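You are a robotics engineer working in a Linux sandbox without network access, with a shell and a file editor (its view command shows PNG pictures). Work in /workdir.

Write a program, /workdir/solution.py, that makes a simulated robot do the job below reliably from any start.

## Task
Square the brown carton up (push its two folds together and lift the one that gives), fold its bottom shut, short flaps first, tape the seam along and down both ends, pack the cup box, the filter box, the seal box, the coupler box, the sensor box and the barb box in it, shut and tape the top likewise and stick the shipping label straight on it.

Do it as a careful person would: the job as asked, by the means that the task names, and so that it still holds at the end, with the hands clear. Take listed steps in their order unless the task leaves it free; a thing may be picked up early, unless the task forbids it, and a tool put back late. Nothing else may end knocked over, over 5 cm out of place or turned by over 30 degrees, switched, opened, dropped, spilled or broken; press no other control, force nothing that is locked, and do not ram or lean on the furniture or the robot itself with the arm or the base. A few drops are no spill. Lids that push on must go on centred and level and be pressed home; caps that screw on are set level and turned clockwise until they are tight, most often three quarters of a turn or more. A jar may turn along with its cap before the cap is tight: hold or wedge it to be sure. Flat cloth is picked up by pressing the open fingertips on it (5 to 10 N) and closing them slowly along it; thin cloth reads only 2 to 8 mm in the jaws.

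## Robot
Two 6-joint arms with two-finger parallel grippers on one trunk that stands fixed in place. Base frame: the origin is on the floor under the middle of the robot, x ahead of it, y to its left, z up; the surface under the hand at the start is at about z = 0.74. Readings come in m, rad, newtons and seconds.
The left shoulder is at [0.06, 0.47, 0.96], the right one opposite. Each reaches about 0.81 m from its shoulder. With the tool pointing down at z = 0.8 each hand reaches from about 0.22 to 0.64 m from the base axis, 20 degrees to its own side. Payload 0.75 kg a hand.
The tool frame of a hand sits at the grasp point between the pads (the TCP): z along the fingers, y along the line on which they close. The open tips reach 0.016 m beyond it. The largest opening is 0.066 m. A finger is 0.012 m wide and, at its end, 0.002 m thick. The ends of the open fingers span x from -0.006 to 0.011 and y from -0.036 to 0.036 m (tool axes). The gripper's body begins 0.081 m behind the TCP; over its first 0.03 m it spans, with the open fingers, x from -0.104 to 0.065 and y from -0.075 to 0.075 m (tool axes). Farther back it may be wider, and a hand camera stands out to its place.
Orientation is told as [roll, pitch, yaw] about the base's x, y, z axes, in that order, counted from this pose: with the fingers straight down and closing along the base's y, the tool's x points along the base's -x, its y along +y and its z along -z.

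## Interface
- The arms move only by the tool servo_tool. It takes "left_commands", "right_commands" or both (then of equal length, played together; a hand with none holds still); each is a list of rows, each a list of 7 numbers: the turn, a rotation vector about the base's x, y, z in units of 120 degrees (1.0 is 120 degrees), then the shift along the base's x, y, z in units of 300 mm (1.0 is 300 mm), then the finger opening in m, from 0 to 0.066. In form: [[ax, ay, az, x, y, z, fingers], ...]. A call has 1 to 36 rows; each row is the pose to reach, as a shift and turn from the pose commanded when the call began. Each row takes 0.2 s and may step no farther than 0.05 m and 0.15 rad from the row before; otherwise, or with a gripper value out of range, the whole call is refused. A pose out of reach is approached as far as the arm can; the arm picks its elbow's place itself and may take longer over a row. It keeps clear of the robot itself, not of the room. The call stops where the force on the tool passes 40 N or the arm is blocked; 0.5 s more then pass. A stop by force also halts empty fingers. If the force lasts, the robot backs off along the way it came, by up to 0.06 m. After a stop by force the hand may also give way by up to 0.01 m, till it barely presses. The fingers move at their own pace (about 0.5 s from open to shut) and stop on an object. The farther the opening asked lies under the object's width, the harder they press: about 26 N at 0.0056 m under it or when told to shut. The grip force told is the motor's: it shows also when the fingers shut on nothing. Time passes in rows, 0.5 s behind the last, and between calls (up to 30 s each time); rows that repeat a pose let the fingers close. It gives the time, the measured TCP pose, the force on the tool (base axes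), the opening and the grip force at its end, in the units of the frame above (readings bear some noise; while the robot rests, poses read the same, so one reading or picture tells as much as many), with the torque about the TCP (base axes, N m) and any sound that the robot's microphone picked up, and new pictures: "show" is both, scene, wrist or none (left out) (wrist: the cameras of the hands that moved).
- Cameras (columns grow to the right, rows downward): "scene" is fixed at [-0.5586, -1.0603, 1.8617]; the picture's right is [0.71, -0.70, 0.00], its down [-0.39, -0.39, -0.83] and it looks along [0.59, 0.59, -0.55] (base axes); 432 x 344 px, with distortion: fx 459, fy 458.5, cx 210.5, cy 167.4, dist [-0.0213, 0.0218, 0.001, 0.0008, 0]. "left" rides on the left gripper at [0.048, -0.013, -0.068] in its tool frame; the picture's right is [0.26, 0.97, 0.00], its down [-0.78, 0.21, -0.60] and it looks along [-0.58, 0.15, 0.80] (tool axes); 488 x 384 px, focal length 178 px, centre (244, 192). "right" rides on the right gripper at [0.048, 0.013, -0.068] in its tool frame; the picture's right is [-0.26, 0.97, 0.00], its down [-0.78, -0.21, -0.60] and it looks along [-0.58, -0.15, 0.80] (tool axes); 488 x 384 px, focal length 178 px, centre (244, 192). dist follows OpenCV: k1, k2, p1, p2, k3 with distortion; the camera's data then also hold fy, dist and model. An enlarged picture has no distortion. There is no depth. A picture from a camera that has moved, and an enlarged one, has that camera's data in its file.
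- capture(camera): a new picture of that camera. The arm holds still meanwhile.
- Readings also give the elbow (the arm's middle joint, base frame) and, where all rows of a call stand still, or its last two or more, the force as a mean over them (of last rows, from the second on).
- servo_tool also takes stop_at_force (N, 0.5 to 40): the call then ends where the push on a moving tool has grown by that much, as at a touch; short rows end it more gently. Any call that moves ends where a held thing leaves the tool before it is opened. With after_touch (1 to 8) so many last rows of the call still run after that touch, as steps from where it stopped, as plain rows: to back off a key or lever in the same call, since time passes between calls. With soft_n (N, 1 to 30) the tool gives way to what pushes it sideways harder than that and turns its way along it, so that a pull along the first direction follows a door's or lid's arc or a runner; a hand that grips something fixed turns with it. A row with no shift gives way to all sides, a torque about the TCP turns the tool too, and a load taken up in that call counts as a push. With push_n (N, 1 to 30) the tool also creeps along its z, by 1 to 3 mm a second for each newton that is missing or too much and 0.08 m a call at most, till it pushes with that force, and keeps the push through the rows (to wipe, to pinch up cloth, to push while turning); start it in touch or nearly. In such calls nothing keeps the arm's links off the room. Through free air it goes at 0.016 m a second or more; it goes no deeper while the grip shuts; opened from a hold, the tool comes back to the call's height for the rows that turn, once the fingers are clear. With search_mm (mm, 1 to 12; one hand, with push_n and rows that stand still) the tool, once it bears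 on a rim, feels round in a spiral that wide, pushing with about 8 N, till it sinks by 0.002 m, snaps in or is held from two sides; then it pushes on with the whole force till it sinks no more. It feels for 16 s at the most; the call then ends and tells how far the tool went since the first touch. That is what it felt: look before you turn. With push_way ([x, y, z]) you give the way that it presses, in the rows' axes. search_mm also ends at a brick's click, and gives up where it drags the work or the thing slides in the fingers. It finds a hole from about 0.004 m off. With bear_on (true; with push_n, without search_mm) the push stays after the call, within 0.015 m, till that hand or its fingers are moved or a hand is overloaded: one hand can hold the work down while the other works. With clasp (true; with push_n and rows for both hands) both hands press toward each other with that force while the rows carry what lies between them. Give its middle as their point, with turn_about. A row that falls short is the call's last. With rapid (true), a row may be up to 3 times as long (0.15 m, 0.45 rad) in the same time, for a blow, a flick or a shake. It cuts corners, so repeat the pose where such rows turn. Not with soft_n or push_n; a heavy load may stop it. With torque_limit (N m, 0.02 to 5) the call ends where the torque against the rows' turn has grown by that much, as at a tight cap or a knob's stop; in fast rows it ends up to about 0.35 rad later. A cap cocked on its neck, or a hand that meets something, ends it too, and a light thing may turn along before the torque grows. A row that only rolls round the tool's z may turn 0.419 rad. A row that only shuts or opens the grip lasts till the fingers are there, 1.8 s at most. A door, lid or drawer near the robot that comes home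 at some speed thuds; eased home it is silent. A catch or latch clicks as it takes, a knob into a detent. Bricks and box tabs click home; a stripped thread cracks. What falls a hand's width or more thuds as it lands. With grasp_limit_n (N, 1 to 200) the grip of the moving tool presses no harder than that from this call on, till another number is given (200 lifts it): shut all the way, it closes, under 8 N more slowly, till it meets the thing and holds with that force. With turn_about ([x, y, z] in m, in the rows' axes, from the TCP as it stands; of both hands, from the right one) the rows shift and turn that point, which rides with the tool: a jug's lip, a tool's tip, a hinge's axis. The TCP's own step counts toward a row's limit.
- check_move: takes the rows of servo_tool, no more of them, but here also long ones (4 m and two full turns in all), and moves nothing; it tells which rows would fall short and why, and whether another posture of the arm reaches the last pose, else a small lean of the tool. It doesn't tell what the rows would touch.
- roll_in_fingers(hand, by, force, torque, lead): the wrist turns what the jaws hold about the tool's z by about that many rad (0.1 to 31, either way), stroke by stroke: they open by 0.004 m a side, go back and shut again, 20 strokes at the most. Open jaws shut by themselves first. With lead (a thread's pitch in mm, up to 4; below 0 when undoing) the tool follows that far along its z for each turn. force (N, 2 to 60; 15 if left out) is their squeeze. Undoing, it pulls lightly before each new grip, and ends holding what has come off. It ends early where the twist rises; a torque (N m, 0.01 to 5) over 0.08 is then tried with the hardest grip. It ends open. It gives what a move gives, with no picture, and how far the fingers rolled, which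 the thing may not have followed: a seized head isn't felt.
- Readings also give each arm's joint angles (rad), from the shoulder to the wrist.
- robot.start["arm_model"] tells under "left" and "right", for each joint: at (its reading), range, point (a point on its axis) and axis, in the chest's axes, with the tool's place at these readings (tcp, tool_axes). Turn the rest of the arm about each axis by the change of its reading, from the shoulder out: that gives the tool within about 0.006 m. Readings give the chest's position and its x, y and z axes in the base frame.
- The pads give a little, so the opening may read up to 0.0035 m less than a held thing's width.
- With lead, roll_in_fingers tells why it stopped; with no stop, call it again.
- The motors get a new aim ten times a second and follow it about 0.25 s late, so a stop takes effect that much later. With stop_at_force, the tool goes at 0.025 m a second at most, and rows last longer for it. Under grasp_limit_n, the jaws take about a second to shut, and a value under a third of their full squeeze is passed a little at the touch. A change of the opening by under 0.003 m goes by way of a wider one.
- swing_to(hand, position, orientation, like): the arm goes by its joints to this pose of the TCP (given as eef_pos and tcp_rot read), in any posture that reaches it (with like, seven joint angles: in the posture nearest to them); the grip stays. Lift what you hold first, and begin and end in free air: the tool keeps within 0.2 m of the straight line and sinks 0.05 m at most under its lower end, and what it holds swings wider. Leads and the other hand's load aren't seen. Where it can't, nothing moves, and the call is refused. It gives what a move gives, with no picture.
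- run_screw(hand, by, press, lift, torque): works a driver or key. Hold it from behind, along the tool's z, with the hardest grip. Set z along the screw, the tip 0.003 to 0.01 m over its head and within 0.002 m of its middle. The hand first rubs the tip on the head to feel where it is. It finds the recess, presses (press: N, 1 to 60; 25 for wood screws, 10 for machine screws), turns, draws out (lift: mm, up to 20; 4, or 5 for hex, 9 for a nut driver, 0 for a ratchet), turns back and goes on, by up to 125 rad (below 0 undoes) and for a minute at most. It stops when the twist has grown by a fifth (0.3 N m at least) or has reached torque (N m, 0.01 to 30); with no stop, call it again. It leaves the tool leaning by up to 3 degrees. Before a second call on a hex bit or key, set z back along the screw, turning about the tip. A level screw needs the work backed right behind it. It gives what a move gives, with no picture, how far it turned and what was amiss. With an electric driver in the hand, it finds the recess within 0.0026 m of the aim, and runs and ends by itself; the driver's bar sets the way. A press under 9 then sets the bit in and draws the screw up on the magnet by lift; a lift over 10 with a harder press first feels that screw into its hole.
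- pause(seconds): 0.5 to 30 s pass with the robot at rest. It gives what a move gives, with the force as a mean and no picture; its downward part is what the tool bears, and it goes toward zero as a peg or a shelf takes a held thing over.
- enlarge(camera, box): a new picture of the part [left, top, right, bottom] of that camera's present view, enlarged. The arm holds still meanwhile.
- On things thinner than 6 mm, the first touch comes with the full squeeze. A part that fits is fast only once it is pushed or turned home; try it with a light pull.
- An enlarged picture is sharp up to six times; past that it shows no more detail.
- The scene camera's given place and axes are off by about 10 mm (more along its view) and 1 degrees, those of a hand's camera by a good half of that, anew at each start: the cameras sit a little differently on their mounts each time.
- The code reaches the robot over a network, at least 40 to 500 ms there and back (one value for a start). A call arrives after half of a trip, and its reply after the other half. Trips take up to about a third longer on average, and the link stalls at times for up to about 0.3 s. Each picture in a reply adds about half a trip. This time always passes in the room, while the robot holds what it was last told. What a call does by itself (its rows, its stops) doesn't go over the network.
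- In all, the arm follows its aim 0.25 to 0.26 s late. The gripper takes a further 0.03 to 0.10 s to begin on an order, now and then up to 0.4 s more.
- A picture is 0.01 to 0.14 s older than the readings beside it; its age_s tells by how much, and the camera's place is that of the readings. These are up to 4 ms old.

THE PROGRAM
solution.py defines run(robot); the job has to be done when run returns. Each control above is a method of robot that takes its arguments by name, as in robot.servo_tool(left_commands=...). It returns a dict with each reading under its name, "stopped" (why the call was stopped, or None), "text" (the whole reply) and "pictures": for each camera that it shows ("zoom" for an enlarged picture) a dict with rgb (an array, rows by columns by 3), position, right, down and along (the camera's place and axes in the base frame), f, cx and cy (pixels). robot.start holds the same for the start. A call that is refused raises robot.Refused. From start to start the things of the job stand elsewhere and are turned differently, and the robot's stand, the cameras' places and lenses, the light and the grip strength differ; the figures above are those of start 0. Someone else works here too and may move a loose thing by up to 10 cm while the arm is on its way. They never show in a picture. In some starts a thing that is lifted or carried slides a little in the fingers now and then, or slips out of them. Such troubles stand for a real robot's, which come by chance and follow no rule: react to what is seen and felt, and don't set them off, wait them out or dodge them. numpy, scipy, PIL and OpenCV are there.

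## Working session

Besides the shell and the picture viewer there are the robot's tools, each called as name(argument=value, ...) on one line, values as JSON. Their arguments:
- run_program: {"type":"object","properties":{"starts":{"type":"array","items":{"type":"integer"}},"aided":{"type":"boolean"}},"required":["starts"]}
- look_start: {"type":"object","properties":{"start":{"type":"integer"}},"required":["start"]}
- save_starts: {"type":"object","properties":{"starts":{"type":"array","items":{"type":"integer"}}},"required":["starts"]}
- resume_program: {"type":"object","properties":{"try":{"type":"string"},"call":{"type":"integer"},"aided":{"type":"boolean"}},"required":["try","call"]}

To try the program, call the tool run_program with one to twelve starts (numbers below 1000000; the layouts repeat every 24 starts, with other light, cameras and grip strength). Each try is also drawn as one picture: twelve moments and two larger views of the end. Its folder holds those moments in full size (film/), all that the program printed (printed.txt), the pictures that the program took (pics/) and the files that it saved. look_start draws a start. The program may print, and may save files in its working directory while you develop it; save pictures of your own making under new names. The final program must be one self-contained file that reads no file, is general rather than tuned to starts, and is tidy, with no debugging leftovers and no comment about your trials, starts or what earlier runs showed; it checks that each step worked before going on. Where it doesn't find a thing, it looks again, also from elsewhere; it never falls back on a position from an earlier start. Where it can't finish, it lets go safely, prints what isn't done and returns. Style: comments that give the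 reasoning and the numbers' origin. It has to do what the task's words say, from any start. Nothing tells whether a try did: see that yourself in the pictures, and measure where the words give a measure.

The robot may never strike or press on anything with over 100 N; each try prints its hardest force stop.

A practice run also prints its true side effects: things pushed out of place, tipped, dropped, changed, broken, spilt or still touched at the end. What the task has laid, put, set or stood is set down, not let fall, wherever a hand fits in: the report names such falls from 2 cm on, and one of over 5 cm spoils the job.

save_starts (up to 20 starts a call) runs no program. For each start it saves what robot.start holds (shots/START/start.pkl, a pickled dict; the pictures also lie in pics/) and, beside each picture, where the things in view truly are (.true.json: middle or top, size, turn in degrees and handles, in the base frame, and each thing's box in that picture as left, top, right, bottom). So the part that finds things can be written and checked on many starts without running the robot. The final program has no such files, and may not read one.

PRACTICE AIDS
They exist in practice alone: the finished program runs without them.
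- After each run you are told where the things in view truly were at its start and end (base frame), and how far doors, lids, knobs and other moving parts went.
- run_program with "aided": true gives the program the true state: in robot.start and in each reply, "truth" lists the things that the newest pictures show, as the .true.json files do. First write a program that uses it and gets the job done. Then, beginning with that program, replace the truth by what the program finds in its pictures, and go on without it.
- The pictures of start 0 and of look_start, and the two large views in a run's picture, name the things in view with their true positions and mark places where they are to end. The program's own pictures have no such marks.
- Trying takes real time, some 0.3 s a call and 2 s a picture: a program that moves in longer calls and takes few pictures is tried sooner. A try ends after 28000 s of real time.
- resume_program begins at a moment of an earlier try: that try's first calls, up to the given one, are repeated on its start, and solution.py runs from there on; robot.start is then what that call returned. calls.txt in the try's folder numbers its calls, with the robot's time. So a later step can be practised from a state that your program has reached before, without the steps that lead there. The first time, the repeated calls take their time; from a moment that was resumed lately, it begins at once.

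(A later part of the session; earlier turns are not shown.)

View /tmp/m.png

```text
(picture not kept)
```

```bash
cd /workdir; cat lib.py; cat exp/common.py
```

```text
import numpy as np, pickle, time
from scipy.spatial.transform import Rotation as Rot
R0=np.diag([-1.,1.,-1.])
def rv(v): return Rot.from_rotvec(np.asarray(v,float)).as_matrix()
def lg(R): return Rot.from_matrix(R).as_rotvec()
def unit(v): v=np.asarray(v,float); return v/np.linalg.norm(v)
def Rx(d): return rv([np.radians(d),0,0])
def Ry(d): return rv([0,np.radians(d),0])
def Rz(d): return rv([0,0,np.radians(d)])
def rpy2R(r): return Rot.from_euler('xyz',r).as_matrix()@R0
def R2rpy(R): return Rot.from_matrix(R@R0.T).as_euler('xyz')
def frame(z,x=None,y=None):
    z=unit(z)
    if x is not None:
        x=np.asarray(x,float); x=unit(x-z*(x@z)); y=np.cross(z,x)
    else:
        y=np.asarray(y,float); y=unit(y-z*(y@z)); x=np.cross(y,z)
    return np.c_[x,y,z]
J=[0,1,3,4,5,6]
def rod(a,t):
    K=np.array([[0,-a[2],a[1]],[a[2],0,-a[0]],[-a[1],a[0],0]])
    return np.eye(3)+np.sin(t)*K+(1-np.cos(t))*K@K
class Kin:
    def __init__(s,m,chest):
        s.at=np.array(m['at'])[J]; s.rng=np.array(m['range'])[J]
        s.pt=np.array(m['point'])[J]+chest; s.ax=np.array([unit(m['axis'][j]) for j in J])
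        s.tcp=np.array(m['tcp'])+chest
        U,_,V=np.linalg.svd(np.array(m['tool_axes']).T); s.R=U@V
    def fk(s,q,full=False):
        R=np.eye(3); t=np.zeros(3); P=[];A=[]
        for i in range(6):
            P.append(R@s.pt[i]+t); A.append(R@s.ax[i])
            r=rod(s.ax[i],q[i]-s.at[i]); t=t+R@(s.pt[i]-r@s.pt[i]); R=R@r
        if full: return R@s.tcp+t,R@s.R,np.array(P),np.array(A)
        return R@s.tcp+t,R@s.R
    def ik(s,p,R,q0,n=60):
        q=np.array(q0,float)
        for _ in range(n):
            a,B,P,A=s.fk(q,True)
            e=np.r_[p-a,0.2*lg(R@B.T)]
            if np.linalg.norm(e)<1e-5: break
            Jm=np.r_[np.cross(A,a-P).T,0.2*A.T]
            d=np.linalg.solve(Jm.T@Jm+1e-5*np.eye(6),Jm.T@e)
            d*=min(1,0.3/np.abs(d).max())
            q=np.clip(q+d,s.rng[:,0],s.rng[:,1])
        return q,np.linalg.norm(e)
H=('left','right')
class Bot:
    def __init__(s,robot):
        s.robot=robot; s.r=robot.start; s.log=[]; s.T={}
        am=robot.start.get('arm_model') or pickle.load(open('/workdir/shots/0/start.pkl','rb'))['arm_model']
        s.kin={h:Kin(am[h],np.array([0,0,0.96])) for h in H}
        s.grip={h:min(0.066,s.r[h+'_finger_gap']) if s.r[h+'_grasp_force']<5 else 0.0 for h in H}
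        s.cmd={h:s.pose(h) for h in H}
        s.take(robot.start,'start')
    def take(s,r,tag):
        if 'left_eef_pos' in r: s.r=r
        for t in r.get('truth',[]): s.T[t['name'].replace('brown carton ','')]=t
        s.log.append((tag,r,dict(s.cmd)))
        if r.get('stopped'): print('STOP',tag,r['stopped'])
        return r
    def pose(s,h): return np.array(s.r[h+'_eef_pos']),rpy2R(s.r[h+'_tcp_rot'])
    def q(s,h): return np.array(s.r[h+'_joint angles'])[J]
    def F(s,h): return np.array(s.r[h+'_contact_force'])
    def sync(s,h): s.cmd[h]=s.pose(h)
    def play(s,paths,**kw):
        """paths: hand -> list of (p,R,g), absolute commanded poses, one per row"""
        n=max(len(v) for v in paths.values())
        paths={h:list(v)+[v[-1]]*(n-len(v)) for h,v in paths.items()}
        for i in range(0,n,36):
            a={}
            for h,v in paths.items():
                p0,Rc=s.cmd[h]
                a[h+'_commands']=[[*map(float,lg(R@Rc.T)/np.radians(120)),*map(float,(p-p0)/0.3),float(g)] for p,R,g in v[i:i+36]]
            r=s.robot.servo_tool(**a,**kw)
            for h,v in paths.items():
                p,R,g=v[i:i+36][-1]; s.cmd[h]=(np.array(p),R); s.grip[h]=g
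            s.take(r,'servo')
            if r['stopped']:
                for h in paths: s.sync(h)
                break
        return r
    def go(s,left=None,right=None,step=0.04,rstep=0.13,hold=0,**kw):
        """each: list of waypoints (p,R,g) with None = keep; same number for both hands"""
        W={h:(w if isinstance(w,list) else [w]) for h,w in zip(H,(left,right)) if w is not None}
        cur={h:(*s.cmd[h],s.grip[h]) for h in W}; paths={h:[] for h in W}
        for k in range(max(len(w) for w in W.values())):
            nx={}
            for h in W:
                w=tuple(W[h][min(k,len(W[h])-1)]); w=w+(None,)*(3-len(w))
                nx[h]=tuple(c if a is None else (np.asarray(a,float)) for a,c in zip(w,cur[h]))
            n=max(max(1,int(np.ceil(max(np.linalg.norm(nx[h][0]-cur[h][0])/step,np.linalg.norm(lg(nx[h][1]@cur[h][1].T))/rstep)))) for h in W)
            for h in W:
                d=lg(nx[h][1]@cur[h][1].T)
                for i in range(1,n+1):
                    paths[h].append((cur[h][0]+(nx[h][0]-cur[h][0])*i/n,rv(d*i/n)@cur[h][1],float(nx[h][2])))
            cur=nx
        for h in W: paths[h]+= [paths[h][-1]]*hold
        return s.play(paths,**kw)
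    def swing(s,h,p,R,like=None):
        kw={}
        if like is not None: kw['like']=[float(x) for x in np.insert(like,2,0)]
        r=s.take(s.robot.swing_to(hand=h,position=[float(x) for x in p],orientation=[float(x) for x in R2rpy(R)],**kw),'swing')
        s.cmd[h]=(np.array(p,float),R)
        return r
    def cap(s,c): return s.take(s.robot.capture(camera=c),'cap_'+c)['pictures'][c]
    def zoom(s,c,half):
        import os
        if not hasattr(s,'sc'): s.sc=pickle.load(open('/workdir/shots/%s/start.pkl'%os.getcwd().split('start')[-1],'rb'))['pictures']['scene']
        p=s.sc
        v=np.asarray(c)-p['position']; z=v@p['along']; u=p['cx']+p['f']*(v@p['right'])/z; w=p['cy']+p['f']*(v@p['down'])/z
        h=half*p['f']/z
        return s.take(s.robot.enlarge(camera='scene',box=[int(max(0,u-h)),int(max(0,w-h*.8)),int(min(432,u+h)),int(min(344,w+h*.8))]),'zoom_scene')
    def show(s,h,tag=''):
        p,R=s.pose(h)
        print(tag,h,'t %.1f'%s.r['t'],'p',p.round(4),'p-cmd mm',((p-s.cmd[h][0])*1e3).round(1),'rot-cmd',np.degrees(lg(R@s.cmd[h][1].T)).round(1),'F',s.F(h),'T',s.r[h+'_wrist_torque'],'gap',s.r[h+'_finger_gap'],s.r[h+'_grasp_force'])
    def save(s,name='log.pkl'): pickle.dump(s.log,open(name,'wb'))
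np.set_printoptions(suppress=True,linewidth=200)
DQ={20:{'left':[1.64,0.64,-0.64,-1.72,-1.74,-2.09],'right':[-2.1,-0.23,0.68,3.32,2.3,3.22]},
    19:{'left':[-1.29,0.1,0.36,2.2,0.2,-0.23],'right':[1.66,0.2,0.55,-3.1,-3.25,0.4]}}
class CBot(Bot):
    """works in true coordinates"""
    def __init__(s,robot,dq,state=None):
        import sys
        sys.stdout=open('out.txt','w',buffering=1)
        import shutil; shutil.copy('/workdir/solution.py','sol.py')
        s.dq={h:np.radians(dq[h]) for h in H}; s.n=-1; s.states={}
        s.rc={};s.qc={}
        super().__init__(robot)
        for h in H: s.sync(h)
        if state:
            s.cmd,s.rc,s.qc,s.grip,T=pickle.load(open('/workdir/runs/%s/states.pkl'%state[0],'rb'))[state[1]]; s.n=state[1]
            s.T={**T,**s.T}
    def take(s,r,tag):
        r=super().take(r,tag); s.n+=1
        s.states[s.n]=(dict(s.cmd),dict(s.rc),dict(s.qc),dict(s.grip),dict(s.T))
        pickle.dump(s.states,open('states.pkl','wb'))
        ex=[l for l in r['text'].split('\n') if not l.startswith(('left','right','chest','t:','stop','taken')) and 'times;' not in l]
        if ex and ex!=['']: print('  [%d]'%s.n,ex)
        return r
    def pose(s,h): return s.kin[h].fk(s.q(h)+s.dq[h])
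    def sync(s,h): s.cmd[h]=s.pose(h); s.rc[h]=s.kin[h].fk(s.q(h)); s.qc[h]=s.q(h)+s.dq[h]
    def play(s,paths,**kw):
        n=max(len(v) for v in paths.values())
        paths={h:list(v)+[v[-1]]*(n-len(v)) for h,v in paths.items()}
        for i in range(0,n,36):
            a={}
            for h,v in paths.items():
                p0,Rc=s.rc[h]; rows=[]; worst=0
                for p,R,g in v[i:i+36]:
                    q,e=s.kin[h].ik(p,R,s.qc[h]); worst=max(worst,e); s.qc[h]=q
                    a1,B1=s.kin[h].fk(q); a2,B2=s.kin[h].fk(q-s.dq[h])
                    pr,Rr=p+a2-a1,B2@B1.T@R
                    rows.append([*map(float,lg(Rr@Rc.T)/np.radians(120)),*map(float,(pr-p0)/0.3),float(g)])
                if worst>1e-3: print('IK short',h,round(worst,4),q.round(2))
                s.rc[h]=(pr,Rr); s.cmd[h]=(np.array(p),R); s.grip[h]=g
                a[h+'_commands']=rows
            r=s.robot.servo_tool(**a,**kw)
            if r['stopped']:
                s.r=r
                for h in paths: s.sync(h)
            s.take(r,'servo')
            if r['stopped']: break
        return r
    def swing(s,h,p,R,like=None):
        q,e=s.kin[h].ik(np.array(p,float),R,s.qc[h] if like is None else like,200)
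        if e>1e-3: print('IK short swing',h,e,q)
        pr,Rr=s.kin[h].fk(q-s.dq[h])
        s.cmd[h]=(np.array(p,float),R); s.rc[h]=(pr,Rr); s.qc[h]=q
        return s.take(s.robot.swing_to(hand=h,position=[float(x) for x in pr],orientation=[float(x) for x in R2rpy(Rr)],like=[float(x) for x in np.insert(q,2,0)]),'swing')
    def show(s,h,tag=''):
        p,R=s.pose(h)
        print('[%d]'%s.n,tag,h[0],p.round(3),'d',((p-s.cmd[h][0])*1e3).round(0),np.degrees(lg(R@s.cmd[h][1].T)).round(1),'F',s.F(h).round(0),'T',s.r[h+'_wrist_torque'],'g',s.r[h+'_finger_gap'],round(s.r[h+'_grasp_force']))
    def tr(s,tag=''):
        o=[]
        for t in s.log[-1][1].get('truth',[]):
            n=t['name']
            if 'now' in t: o.append(''.join(w[0] for w in n.split()[2:])+'=%d'%t['now'])
            elif n in('brown carton','red tape gun'): o.append('%s %s y%d t%d'%(n[-3:],t['centre'],t['yaw'],t['tilt']))
        print('[%d] t%.0f'%(s.n,s.r['t']),tag,' '.join(sorted(o)))
L1,L2,L3,BEND=0.3059,0.3001,0.1997,0.1974
MT=np.array([[0,0,1.],[0,1,0],[-1,0,0]])
LO=np.array([-3.054,-1.815,0.035,-3.054,-1.832,-3.054]); HI=np.array([3.054,1.221,3.106,3.054,2.199,3.054])
def aik(h,p,R,flip=False):
    sg=-1 if h=='left' else 1
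    w=p-L3*R[:,2]-[0.06,-sg*0.47,0.96]; q1=np.arctan2(w[1],w[0]); r=np.hypot(w[0],w[1]); d=np.hypot(r,w[2])
    if d>L1+L2: return None
    up=np.arctan2(r,w[2])-np.arccos((L1*L1+d*d-L2*L2)/(2*L1*d)); e=np.pi-np.arccos((L1*L1+L2*L2-d*d)/(2*L1*L2))
    W=(rv([0,0,q1])@rv([0,up+e-np.pi/2,0])).T@R@MT.T
    k=-1 if flip else 1
    return np.array([sg*q1,up-BEND,e+BEND,sg*np.arctan2(k*W[1,0],-k*W[2,0]),k*np.arccos(np.clip(W[0,0],-1,1)),sg*np.arctan2(k*W[0,1],k*W[0,2])])
def jgo(b,rstep=0.1,**kw):
    paths={}
    for h in H:
        if h in kw:
            w=kw.pop(h); q=aik(h,np.array(w[0],float),w[1]); q0=b.qc[h]; g=w[2] if len(w)>2 else b.grip[h]
            print('jgo',h,q.round(2))
            n=int(np.abs(q-q0).sum()/rstep*0.8)+2
            paths[h]=[(*b.kin[h].fk(q0+(q-q0)*i/n),g) for i in range(1,n+1)]
    return b.play(paths,**kw)
def tip(p,R): return p-0.016*R[:,2]
def gun(p,s,al,beta=49,off=(-0.19,0.034,-0.007)):
    s=unit(s); z=np.array([0,0,1.]); a=np.radians(al)
    x=-(np.cos(a)*z+np.sin(a)*s); y=-(np.cos(a)*s-np.sin(a)*z); G=np.c_[x,y,np.cross(x,y)]
    return np.array(p)+G@off,G@Ry(-beta)@R0@Rz(180)
up=np.array([0,0,1.])
SAG=np.array([0,2.8,3.4,15,10,15])*1e-3; FR0=np.array([4.9,3.5,4.5,2.5,2.5,5])*1e-3; FR1=np.array([0,1.1,1.0,1,1,0])*1e-3
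COMP=np.array([15,5.5,5.5,15,10,45])*1e-3
class FBot(CBot):
    def __init__(s,robot,dq,state=None):
        s.qm={}; s.f={h:np.zeros(3) for h in H}; s.sg={h:np.zeros(6) for h in H}; s.load={h:None for h in H}
        super().__init__(robot,dq,state)
        import os
        if state and os.path.exists('/workdir/runs/%s/st2.pkl'%state[0]): s.f,s.sg,s.load=pickle.load(open('/workdir/runs/%s/st2.pkl'%state[0],'rb'))[state[1]]
    def take(s,r,tag):
        r=super().take(r,tag); s.__dict__.setdefault('st2',{})[s.n]=(dict(s.f),dict(s.sg),dict(s.load)); pickle.dump(s.st2,open('st2.pkl','wb'))
        if r.get('stopped'): raise SystemExit
        return r
    def show(s,h,tag=''):
        p,R=s.pose(h); f=lambda v:' '.join('%d'%round(x) for x in v)
        print('[%d]'%s.n,tag,h[0],f(p*1e3),'| d',f((p-s.cmd[h][0])*1e3),'| F',f(s.F(h)),'| g %.1f'%(s.r[h+'_finger_gap']*1e3))
    def ff(s,h,q):
        p,R,P,A=s.kin[h].fk(q,True); w=p-0.2*R[:,2]; g=np.array([0,0,-9.81])
        ms=[(1,0.79,P[1]+0.68*(P[2]-P[1])),(2,0.73,P[2]+0.6*(w-P[2])),(5,0.7,w+0.09*R[:,2]-0.005*R[:,0])]
        X=np.cross(A,p-P)@s.f[h]
        if s.load[h]: X=X-np.cross(A,p+R@s.load[h][1]-P)@g*s.load[h][0]
        G=np.array([sum(A[j]@np.cross(c-P[j],m*g) for i,m,c in ms if i>=j) for j in range(6)])
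        s.sg[h]=np.clip(s.sg[h]+(q-s.qc[h])/0.002,-1,1)
        return q-s.dq[h]-SAG*G+COMP*X+s.sg[h]*(FR0+FR1*abs(G-X))
    def play(s,paths,F={},**kw):
        f0=dict(s.f)
        n=max(len(v) for v in paths.values())
        paths={h:list(v)+[v[-1]]*(n-len(v)) for h,v in paths.items()}
        for i in range(0,n,36):
            a={}
            for h,v in paths.items():
                p0,Rc=s.rc[h]; rows=[]; worst=0
                for k,(p,R,g) in enumerate(v[i:i+36]):
                    if h in F: s.f[h]=f0[h]+(np.array(F[h],float)-f0[h])*(i+k+1)/n
                    q,e=s.kin[h].ik(p,R,s.qc[h]); worst=max(worst,e)
                    s.qm[h]=s.ff(h,q); pr,Rr=s.kin[h].fk(s.qm[h]); s.qc[h]=q
                    rows.append([*map(float,lg(Rr@Rc.T)/np.radians(120)),*map(float,(pr-p0)/0.3),float(g)])
                if worst>1e-3: print('IK short',h,round(worst,4),q.round(2))
                s.rc[h]=(pr,Rr); s.cmd[h]=(np.array(p),R); s.grip[h]=g
                a[h+'_commands']=rows
            r=s.robot.servo_tool(**a,**kw)
            if r['stopped']:
                s.r=r
                for h in paths: s.sync(h)
            s.take(r,'servo')
            if r['stopped']: break
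        return r
    def home(s):
        for h,y in zip(H,(.25,-.2)):
            p=np.array([.40,y,0.95]); R=Ry(-15)@R0
            s.swing(h,p,R,like=aik(h,p,R))
from lib import *
def rad(d): return np.radians(d)
def cs(d): return np.cos(rad(d))
def sn(d): return np.sin(rad(d))
def drag(b,to):
    t=b.T['brown carton']; c=np.array(t['centre']); yaw=t['yaw']+90
    def at(c,yaw,z):
        Z=Rz(yaw); o={}
        for h,y,k in (('left',0.06,-1),('right',-0.08,1)):
            R=Z@Rx(k*25)@Ry(-15)@R0; p=c+Z@[0,y,0]; p[2]=z; o[h]=(tip(p,R),R,0.0)
        return o
    b.go(**at(c,yaw,.80)); b.go(**at(c,yaw,.746),step=.015); b.show('left'); b.show('right')
    b.go(**at(np.array([*to,0]),0,.746),step=.01,rstep=.04); b.tr()
    b.go(**at(np.array([*to,0]),0,.82)); b.show('left'); b.show('right'); b.tr()
def fork(O,u,th,psi,g=0.03,push=0.0,down=0.0):
    C=O+(0.22+0.16*cs(th))*u+(0.16*sn(th)+0.003)*up
    z=-cs(psi)*u-sn(psi)*up; y=-sn(psi)*u+cs(psi)*up
    if th>psi: Lw=C-g*cs(psi)/sn(th)*(cs(th)*u+sn(th)*up)
    else: Lw=C+np.interp(th,[5,psi],[0.011,g*cs(psi)/sn(psi)])*z
    R=frame(z,y=y)
    d=unit(O-C) if th>5 else -u
    return tip(Lw+g/2*y+push*d-down*up,R),R,g
I=np.interp
def walls(b):
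    T={t['name'].replace('brown carton','').strip():t for t in b.log[-1][1]['truth']}
    print('   ',{k[:1]:T[k]['centre'] for k in ('','back wall','left wall','right wall') if k in T})
def both(b,L,**kw): return b.go(**{h:[x[h] for x in L] for h in H if h in L[0]},**kw)
class Box:
    def __init__(q,c,az,top):
        q.s=np.array([cs(az),sn(az),0]); q.n=np.cross(q.s,up); q.c=np.r_[c[:2],top]
    def P(q,a,n,z): return q.c+a*q.s+n*q.n+z*up
    def V(q,a,n,z): return a*q.s+n*q.n+z*up
    def R(q,ls,ln,x): return frame(-q.V(np.tan(rad(ls)),np.tan(rad(ln)),1),x=x)
def finger(p,R,g,side):
    """TCP pose that puts the fingertip on the given side (world direction) at p"""
    y=R[:,1]*np.sign(R[:,1]@side); return tip(p-y*(g/2+.001),R),R,g
def fest(b,h):
    q=b.q(h)+b.dq[h]; p,R,P,A=b.kin[h].fk(q,True); Jv=np.cross(A,p-P).T
    return b.f[h]+np.linalg.solve(Jv*COMP@Jv.T,b.cmd[h][0]-p)
def sarc(B,k,a,r,d=0,n=0): return B.P(k*(.1115-r*sn(a)+(.003+d)*cs(a)),n,-.0055+r*cs(a)+(.003+d)*sn(a))
def larc(B,k,a,r,d=0,x=0): return B.P(x,k*(.0815-r*sn(a)+d*cs(a)),r*cs(a)+d*sn(a))
Z3=np.zeros(3)
```

```bash
cd /workdir; ls runs; cat runs/024_start20/sol.py; echo ------; cat runs/025_start20/sol.py; echo ------; cat runs/026_start20/sol.py; echo -----; cat runs/028_start20/sol.py; cat runs/028_start20/out.txt | tail -60
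```

```text
003_start9
004_start15
004_start18
004_start2
004_start7
005_start20
006_start19
006_start20
007_start20
008_start20
009_start20
010_start20
011_start20
012_start20
013_start20
014_start20
015_start20
016_start20
017_start20
018_start20
019_start20
019_start7
020_start20
021_start20
022_start20
023_start20
024_start20
025_start20
026_start20
027_start20
028_start20
import sys
sys.path[:0]=["/workdir","/workdir/exp"]
from common import *
I=np.interp
def run(robot):
    b=FBot(robot,DQ[20],('020_start20',6))
    t=b.T['brown carton']; u=Rz(t['yaw'])@[1,0,0]; O=np.array(t['centre'])-0.11*u; O[2]=.74
    def stop(O,pitch,d=0,z=0.003):
        R=frame(sn(pitch)*u-cs(pitch)*up,y=-u); return tip(O+(d-.003)*u+z*up,R),R,0.002
    def C(O,th): return O+(0.22+0.16*cs(th))*u+(0.16*sn(th))*up
    def side(O,th,pitch,d=0,z=0):
        R=frame(-sn(pitch)*u-cs(pitch)*up,x=u); return tip(C(O,th)+0.006*R[:,0]-d*u+z*up,R),R,0.04
    def rep(): b.show('left'); b.show('right'); b.zoom(O+.2*u+.08*up,.25); b.tr()
    def sq(f,th): d=unit(C(O,th)-O); return {'left':f*d-(5 if th<35 else 0)*up,'right':-f*d}
    b.go(left=[stop(O,20,-.015,.05)],right=[side(O,2,15,-.012,.08)])
    b.go(left=[stop(O,20,-.015)],right=[side(O,2,15,-.012,-.002)],step=.012)
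    b.go(left=[stop(O,20,z=.001)],right=[side(O,2,15,z=-.002)],step=.005); b.go(left=(None,),hold=2,F={'left':-5*up}); rep()
    b.go(left=(None,),right=(None,),hold=4,F=sq(10,2)); rep()
    Ot=lambda t:O+I(t,[40,90],[0,.12])*u
    for ths,f in (((6,10,15),10),((20,30),8),((35,40),3),((50,60,70,80,90),2),((100,112),2)):
        b.go(left=[stop(Ot(t),I(t,[30,100],[20,52]),z=I(t,[30,40,90],[.001,.005,.008])) for t in ths],right=[side(Ot(t),t,I(t,[10,80],[15,45]),z=-I(t,[10,90],[0,.008])) for t in ths],step=.008,F=sq(f,ths[-1])); rep()
    O1=Ot(90)
    b.go(left=[stop(O1,52,-.04,.03),stop(O1,52,-.25,.15)],step=.02,F={'left':[0,0,0]}); rep()
    for ths in ((120,130,140,150),(155,)):
        b.go(right=[side(O1,t,45,d=-I(t,[112,150],[0,.008]),z=-I(t,[112,150],[.008,0])) for t in ths],step=.008); rep()
    b.go(right=[side(O1,t,45,d=-.01,z=I(t,[100,150],[.02,0])) for t in range(150,85,-10)],step=.012,F={'right':[0,0,0]}); b.tr()
    b.go(right=side(O1,90,45,-.05,.05)); rep()
    b.take(robot.pause(seconds=20),'p'); b.tr()
------
import sys
sys.path[:0]=["/workdir","/workdir/exp"]
from common import *
def run(robot):
    b=FBot(robot,DQ[20],('024_start20',33))
    c=np.array([0.4335,0.047,0.823]); Z=Rz(6)
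    def rep(): b.show('left'); b.show('right'); b.zoom([.42,0,.88],.25); b.tr(); walls(b)
    def cl(c,Z,a,d=0):
        o={}; M=Z@Ry(a)
        for h,k in (('left',1),('right',-1)):
            R=M@frame([0,-k*cs(I(a,[0,90],[20,0])),-sn(I(a,[0,90],[20,0]))],x=-up); o[h]=(tip(c+M@[0,k*(0.1135+d)-.004,0.035],R),R,0.055)
        return o
    def both(L,**kw): return b.go(left=[x['left'] for x in L],right=[x['right'] for x in L],**kw)
    w=cl(c+.1*up,Z,0,.04); jgo(b,left=w['left'],right=w['right'])
    both([cl(c,Z,0,.02)]); both([cl(c,Z,0)],step=.006)
    y=Z[:,1]; both([cl(c,Z,0)],hold=3,F={'left':-5*y,'right':5*y}); rep()
    c1=np.array([0.42,0.02,0.74])
    hgt=lambda a:0.74+0.083*cs(a)+0.128*sn(a)
    for A in ((0,15,30,45),(60,75,90)):
        both([cl(np.r_[(c+(c1-c)*a/90)[:2],hgt(a)+.012],Rz(6-a/15),a) for a in A],step=.01,rstep=.07); rep()
    Z=np.eye(3); c=c1+.128*up
    both([cl(c,Z,90)],step=.004); both([cl(c,Z,90,.003)],hold=3,F={'left':0*y,'right':0*y}); both([cl(c,Z,90,.04)],step=.01); rep()
    def sh(a,r=.055,d=0):
        o={}
        for h,k in (('left',1),('right',-1)):
            e=I(a,[0,90,135],[30,55,62]); R=frame([0,-k*cs(e),-sn(e)],x=-up)
            o[h]=(tip(c+[0,k*(.11-r*sn(a)+(.004+d)*cs(a)),.0425+r*cs(a)+(.004+d)*sn(a)],R),R,0.02)
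        return o
    w=sh(0,d=.04); jgo(b,left=w['left'],right=w['right'])
    for top in (45,90,135):
        both([sh(a) for a in range(0,top+1,15)],step=.01); rep()
        both([sh(a,d=.005) for a in range(top,-1,-15)],step=.02); rep()
------
import sys
sys.path[:0]=["/workdir","/workdir/exp"]
from common import *
def run(robot):
    b=FBot(robot,DQ[20],('025_start20',46))
    def rep(): b.show('left'); b.show('right'); b.zoom([.39,-.04,.92],.2); b.tr()
    def pinch(B,z,g):
        o={}
        for h,k in (('left',1),('right',-1)):
            R=B.R(0,-15,-B.n); o[h]=(B.P(k*.1115,0,.062+z),R,g)
        return o
    Bt=lambda t:Box(np.array([.419,.0205])*(1-t)+t*np.array([.39,-.04]),89+56*t,.9165)
    w=pinch(Bt(0),.06,.05); b.go(left=(b.cmd['left'][0]+.16*up,),right=(b.cmd['right'][0]+.16*up,)); jgo(b,**w)
    both(b,[pinch(Bt(0),0,.05)],step=.02); both(b,[pinch(Bt(0),0,0)],hold=4); rep()
    both(b,[pinch(Bt(t),.012,0) for t in np.linspace(0,1,12)]+[pinch(Bt(1),0,0)],step=.008,rstep=.08)
    B=Bt(1); both(b,[pinch(B,0,.04)],hold=3); both(b,[pinch(B,.06,.04)]); rep(); walls(b)
    RL=B.R(25,8,B.n); RR=B.R(-25,-15,-B.n); g=.06
    def arc(k,a,r,d=0,n=0): return B.P(k*(.1115-r*sn(a)+(.003+d)*cs(a)),n,-.0055+r*cs(a)+(.003+d)*sn(a))
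    def sh(a,d=0,z=0):
        return {'left':finger(arc(1,a,.06,d,-.005)+z*up,RL,g,B.s),'right':(tip(arc(-1,a,I(a,[0,60],[.06,.04]),d,.012)+z*up,RR),RR,.002)}
    jgo(b,**sh(0,.015,.07)); both(b,[sh(0,.015)],step=.02)
    both(b,[sh(a) for a in range(0,89,11)],step=.01); rep()
    b.go(left=finger(B.P(-.05,-.005,0),RL,g,-B.s),step=.006); rep()
    p,R=b.cmd['right']; R2=B.R(0,-55,-up)
    def larc(k,a,r,d=0,x=0): return B.P(x,k*(.0815-r*sn(a)+(.006+d)*cs(a)),r*cs(a)+(.006+d)*sn(a))
    b.go(right=[(p+B.V(-.1,0,.04),),(p+B.V(-.12,-.05,.12),)],step=.02); rep()
    jgo(b,right=(tip(larc(-1,0,.06,.04,-.03),R2),R2,.02))
    b.go(right=[(tip(larc(-1,a,.06,0,-.03),R2),R2) for a in range(0,51,10)],step=.008); rep()
    p,R=b.cmd['left']; b.go(left=(p-.14*R[:,2],),step=.015); rep()
    R3=B.R(35,0,-up)
    def lf(a,d=0,z=0): R=B.R(35,I(a,[60,90],[25,0]),B.s); return finger(larc(1,a,I(a,[60,90],[.06,.052]),d,.05)+z*up,R,.05,B.n)
    jgo(b,left=lf(0,.015,.06)); b.go(left=lf(0,.015),step=.02)
    b.go(left=[lf(a) for a in range(0,91,10)],right=[(tip(larc(-1,min(a+50,90),.06,0,-.03),R2),R2) for a in range(0,91,10)],step=.008); rep()
    b.go(left=(None,),hold=3,F={'left':-4*up})
    p,R=b.cmd['right']; b.go(right=(p+B.V(0,-.12,.08),)); rep(); walls(b)
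-----
import sys
sys.path[:0]=["/workdir","/workdir/exp"]
from common import *
def run(robot):
    b=FBot(robot,DQ[20],('026_start20',56))
    B=Box([.388,-.0325],145.3,.9165); M=np.c_[B.s,B.n,up]
    def rep(z=1):
        for h in H: print('   ',h[0],'d',((b.pose(h)[0]-b.cmd[h][0])@M*1e3).round(),'Fest',(fest(b,h)@M).round(1),end='')
        print()
        if z: b.zoom([.39,-.04,.92],.2)
        b.tr()
    g=.06; RL=B.R(42,0,-up); RRf=lambda a:B.R(I(a,[0,80],[0,-25]),I(a,[20,80],[-30,-21]),-B.n)
    def sh(a,d=0,z=0):
        return {'right':finger(sarc(B,-1,a,.06,d,.02)+z*up,RRf(a),g,-B.s),'left':(tip(sarc(B,1,a,.055,d+.003,.02)+z*up,RL),RL,.05)}
    jgo(b,**sh(0,.015,.04)); both(b,[sh(0,.015)],step=.02); both(b,[sh(0)],step=.006)
    for A in ((5,15),(30,45),(60,75,88)):
        a=A[-1]; f=.16/.06
        both(b,[sh(a) for a in A],step=.006,F={'left':f*B.V(-cs(a),0,-sn(a)),'right':f*B.V(cs(a),0,-sn(a))}); rep(a>80)
    RR=RRf(90)
    b.go(right=[finger(B.P(.045,.02,.018),RR,g,B.s),finger(B.P(.05,.02,0),RR,g,B.s)],step=.006); rep()
    p,R=b.cmd['left']
    b.go(left=[(p+B.V(.02,0,.03),),(p+B.V(.12,0,.06),)],right=(None,),step=.02,F={'left':Z3,'right':-4*up}); rep()
    def pin(a,g,out=0):
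        e=B.V(0,-sn(a),cs(a)); z=-(cs(25)*B.s+sn(25)*e); R=frame(z,x=-e)
        return larc(B,1,a,.055,0,.095)-out*z,R,g
    b.go(left=[pin(0,.04,.06)]); b.go(left=[pin(0,.04)],step=.015); b.go(left=pin(0,0),hold=4); rep()
    b.go(left=[pin(a,0) for a in range(0,41,10)],step=.006); rep()
    p,R=b.cmd['right']; b.go(right=[(p-.04*R[:,2],),(p+B.V(0,-.07,.13),),(p+B.V(0,-.2,.13),)],step=.015,F={'right':Z3}); rep()
    b.go(left=[pin(a,0) for a in (50,60)],step=.006); rep(0)
    R2=B.R(0,-40,-up); nf=lambda a,d=0:(tip(larc(B,-1,a,.06,.006+d,.02),R2),R2,.02)
    jgo(b,right=nf(0,.04)); b.go(right=nf(0),step=.01)
    for A in ((5,15),(30,45),(60,75,90)):
        a=A[-1]; f=.22/.06*B.V(0,cs(a),-sn(a))
        b.go(right=[nf(a) for a in A],left=(None,),step=.006,F={'right':f,'left':-f*[1,1,0]}); rep(a>40)
    walls(b)
jgo left [ 1.24  0.01  1.88 -0.64  0.73  1.  ]
jgo right [ 0.71  0.41  1.21  0.15  1.02 -0.3 ]
    l d [ 1. -1. -0.] Fest [-3.9 -0.2 -0.9]    r d [-3. -0. -2.] Fest [ 3.3 -1.4  0.2]
[61] t122  bbf=0 bw=89 fbf=0 lbf=11 lw=90 rbf=10 rw=90 ton [0.339, -0.1, 0.869] y-35 t90
    l d [ 1. -2. -1.] Fest [-2.3  0.6 -1.4]    r d [-5.  0.  2.] Fest [ 2.9 -0.9 -2.4]
[62] t124  bbf=0 bw=89 fbf=0 lbf=40 lw=90 rbf=40 rw=90 ton [0.339, -0.1, 0.869] y-35 t90
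    l d [ 1. -2.  1.] Fest [-1.7  0.  -3.5]    r d [-5.  1.  2.] Fest [ 1.2 -1.5 -3. ]
[64] t126  bbf=0 bw=89 fbf=0 lbf=90 lw=90 rbf=89 rw=90 ton [0.339, -0.101, 0.869] y-35 t90
    l d [ 1. -2. -0.] Fest [-0.9  0.3 -2.8]    r d [-0.  1. -0.] Fest [ 0.1 -1.4 -2.2]
[66] t129  bbf=0 bw=89 fbf=0 lbf=90 lw=90 rbf=95 rw=90 ton [0.339, -0.1, 0.869] y-35 t90
    l d [-1.  0.  0.] Fest [1.5 0.6 0.5]    r d [ 1.  0. -3.] Fest [-0.2 -2.3 -2. ]
[68] t131  bbf=0 bw=89 fbf=0 lbf=92 lw=90 rbf=97 rw=90 ton [0.339, -0.1, 0.869] y-35 t90
    l d [ 0. -2.  0.] Fest [0.5 0.6 0. ]    r d [ 1. -0. -3.] Fest [-0.2 -1.7 -2.2]
[72] t136  bbf=-1 bw=89 fbf=0 lbf=92 lw=90 rbf=97 rw=90 ton [0.339, -0.099, 0.869] y-35 t90
    l d [ 0. -1.  2.] Fest [-1. -0. -1.]    r d [ 1. -0. -4.] Fest [-0.3 -2.2 -1.6]
[74] t138  bbf=36 bw=89 fbf=0 lbf=93 lw=90 rbf=97 rw=90 ton [0.339, -0.099, 0.869] y-35 t90
    l d [ 0. -4.  2.] Fest [ 1.   1.3 -0.6]    r d [ 0.  1. -0.] Fest [-0.1 -1.7  0.6]
[76] t143  bbf=36 bw=89 fbf=0 lbf=86 ltf=0 lw=90 rbf=84 ton [0.338, -0.101, 0.869] y-36 t90
    l d [ 0. -2.  2.] Fest [-0.8  0.1 -1.3]    r d [-0. -0. -1.] Fest [0.1 0.4 0.5]
[77] t145  bbf=56 bw=89 fbf=0 lbf=87 ltf=0 lw=90 rbf=87 ton [0.34, -0.098, 0.869] y-35 t90
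jgo right [ 0.96 -0.17  2.17  0.    0.45 -0.  ]
    l d [ 1. -1.  1.] Fest [-1.9 -3.8 -0.8]    r d [-1. -0. -1.] Fest [ 0.2  3.5 -0.6]
[80] t152  bbf=58 bw=90 fbf=12 lbf=87 ltf=0 lw=89 rbf=87 ton [0.343, -0.096, 0.869] y-34 t90
    l d [ 0. -1.  0.] Fest [-0.  -2.4 -0. ]    r d [-1. -1.  0.] Fest [ 0.3  4.  -3.1]
[82] t154  bbf=59 bw=90 fbf=39 lbf=87 ltf=0 lw=89 rbf=87 ton [0.344, -0.095, 0.869] y-33 t90
    l d [-1. -0.  0.] Fest [1.7 0.5 0.4]    r d [-1. -1.  1.] Fest [ 0.1  2.1 -4.8]
[84] t156  bbf=59 bw=90 fbf=90 lbf=89 lw=89 rbf=89 rw=89 ton [0.344, -0.095, 0.869] y-33 t90
    {'': [0.344, -0.095, 0.869], 'b': [0.436, 0.041, 0.869], 'l': [0.297, 0.035, 0.869], 'r': [0.483, -0.088, 0.869]}
```

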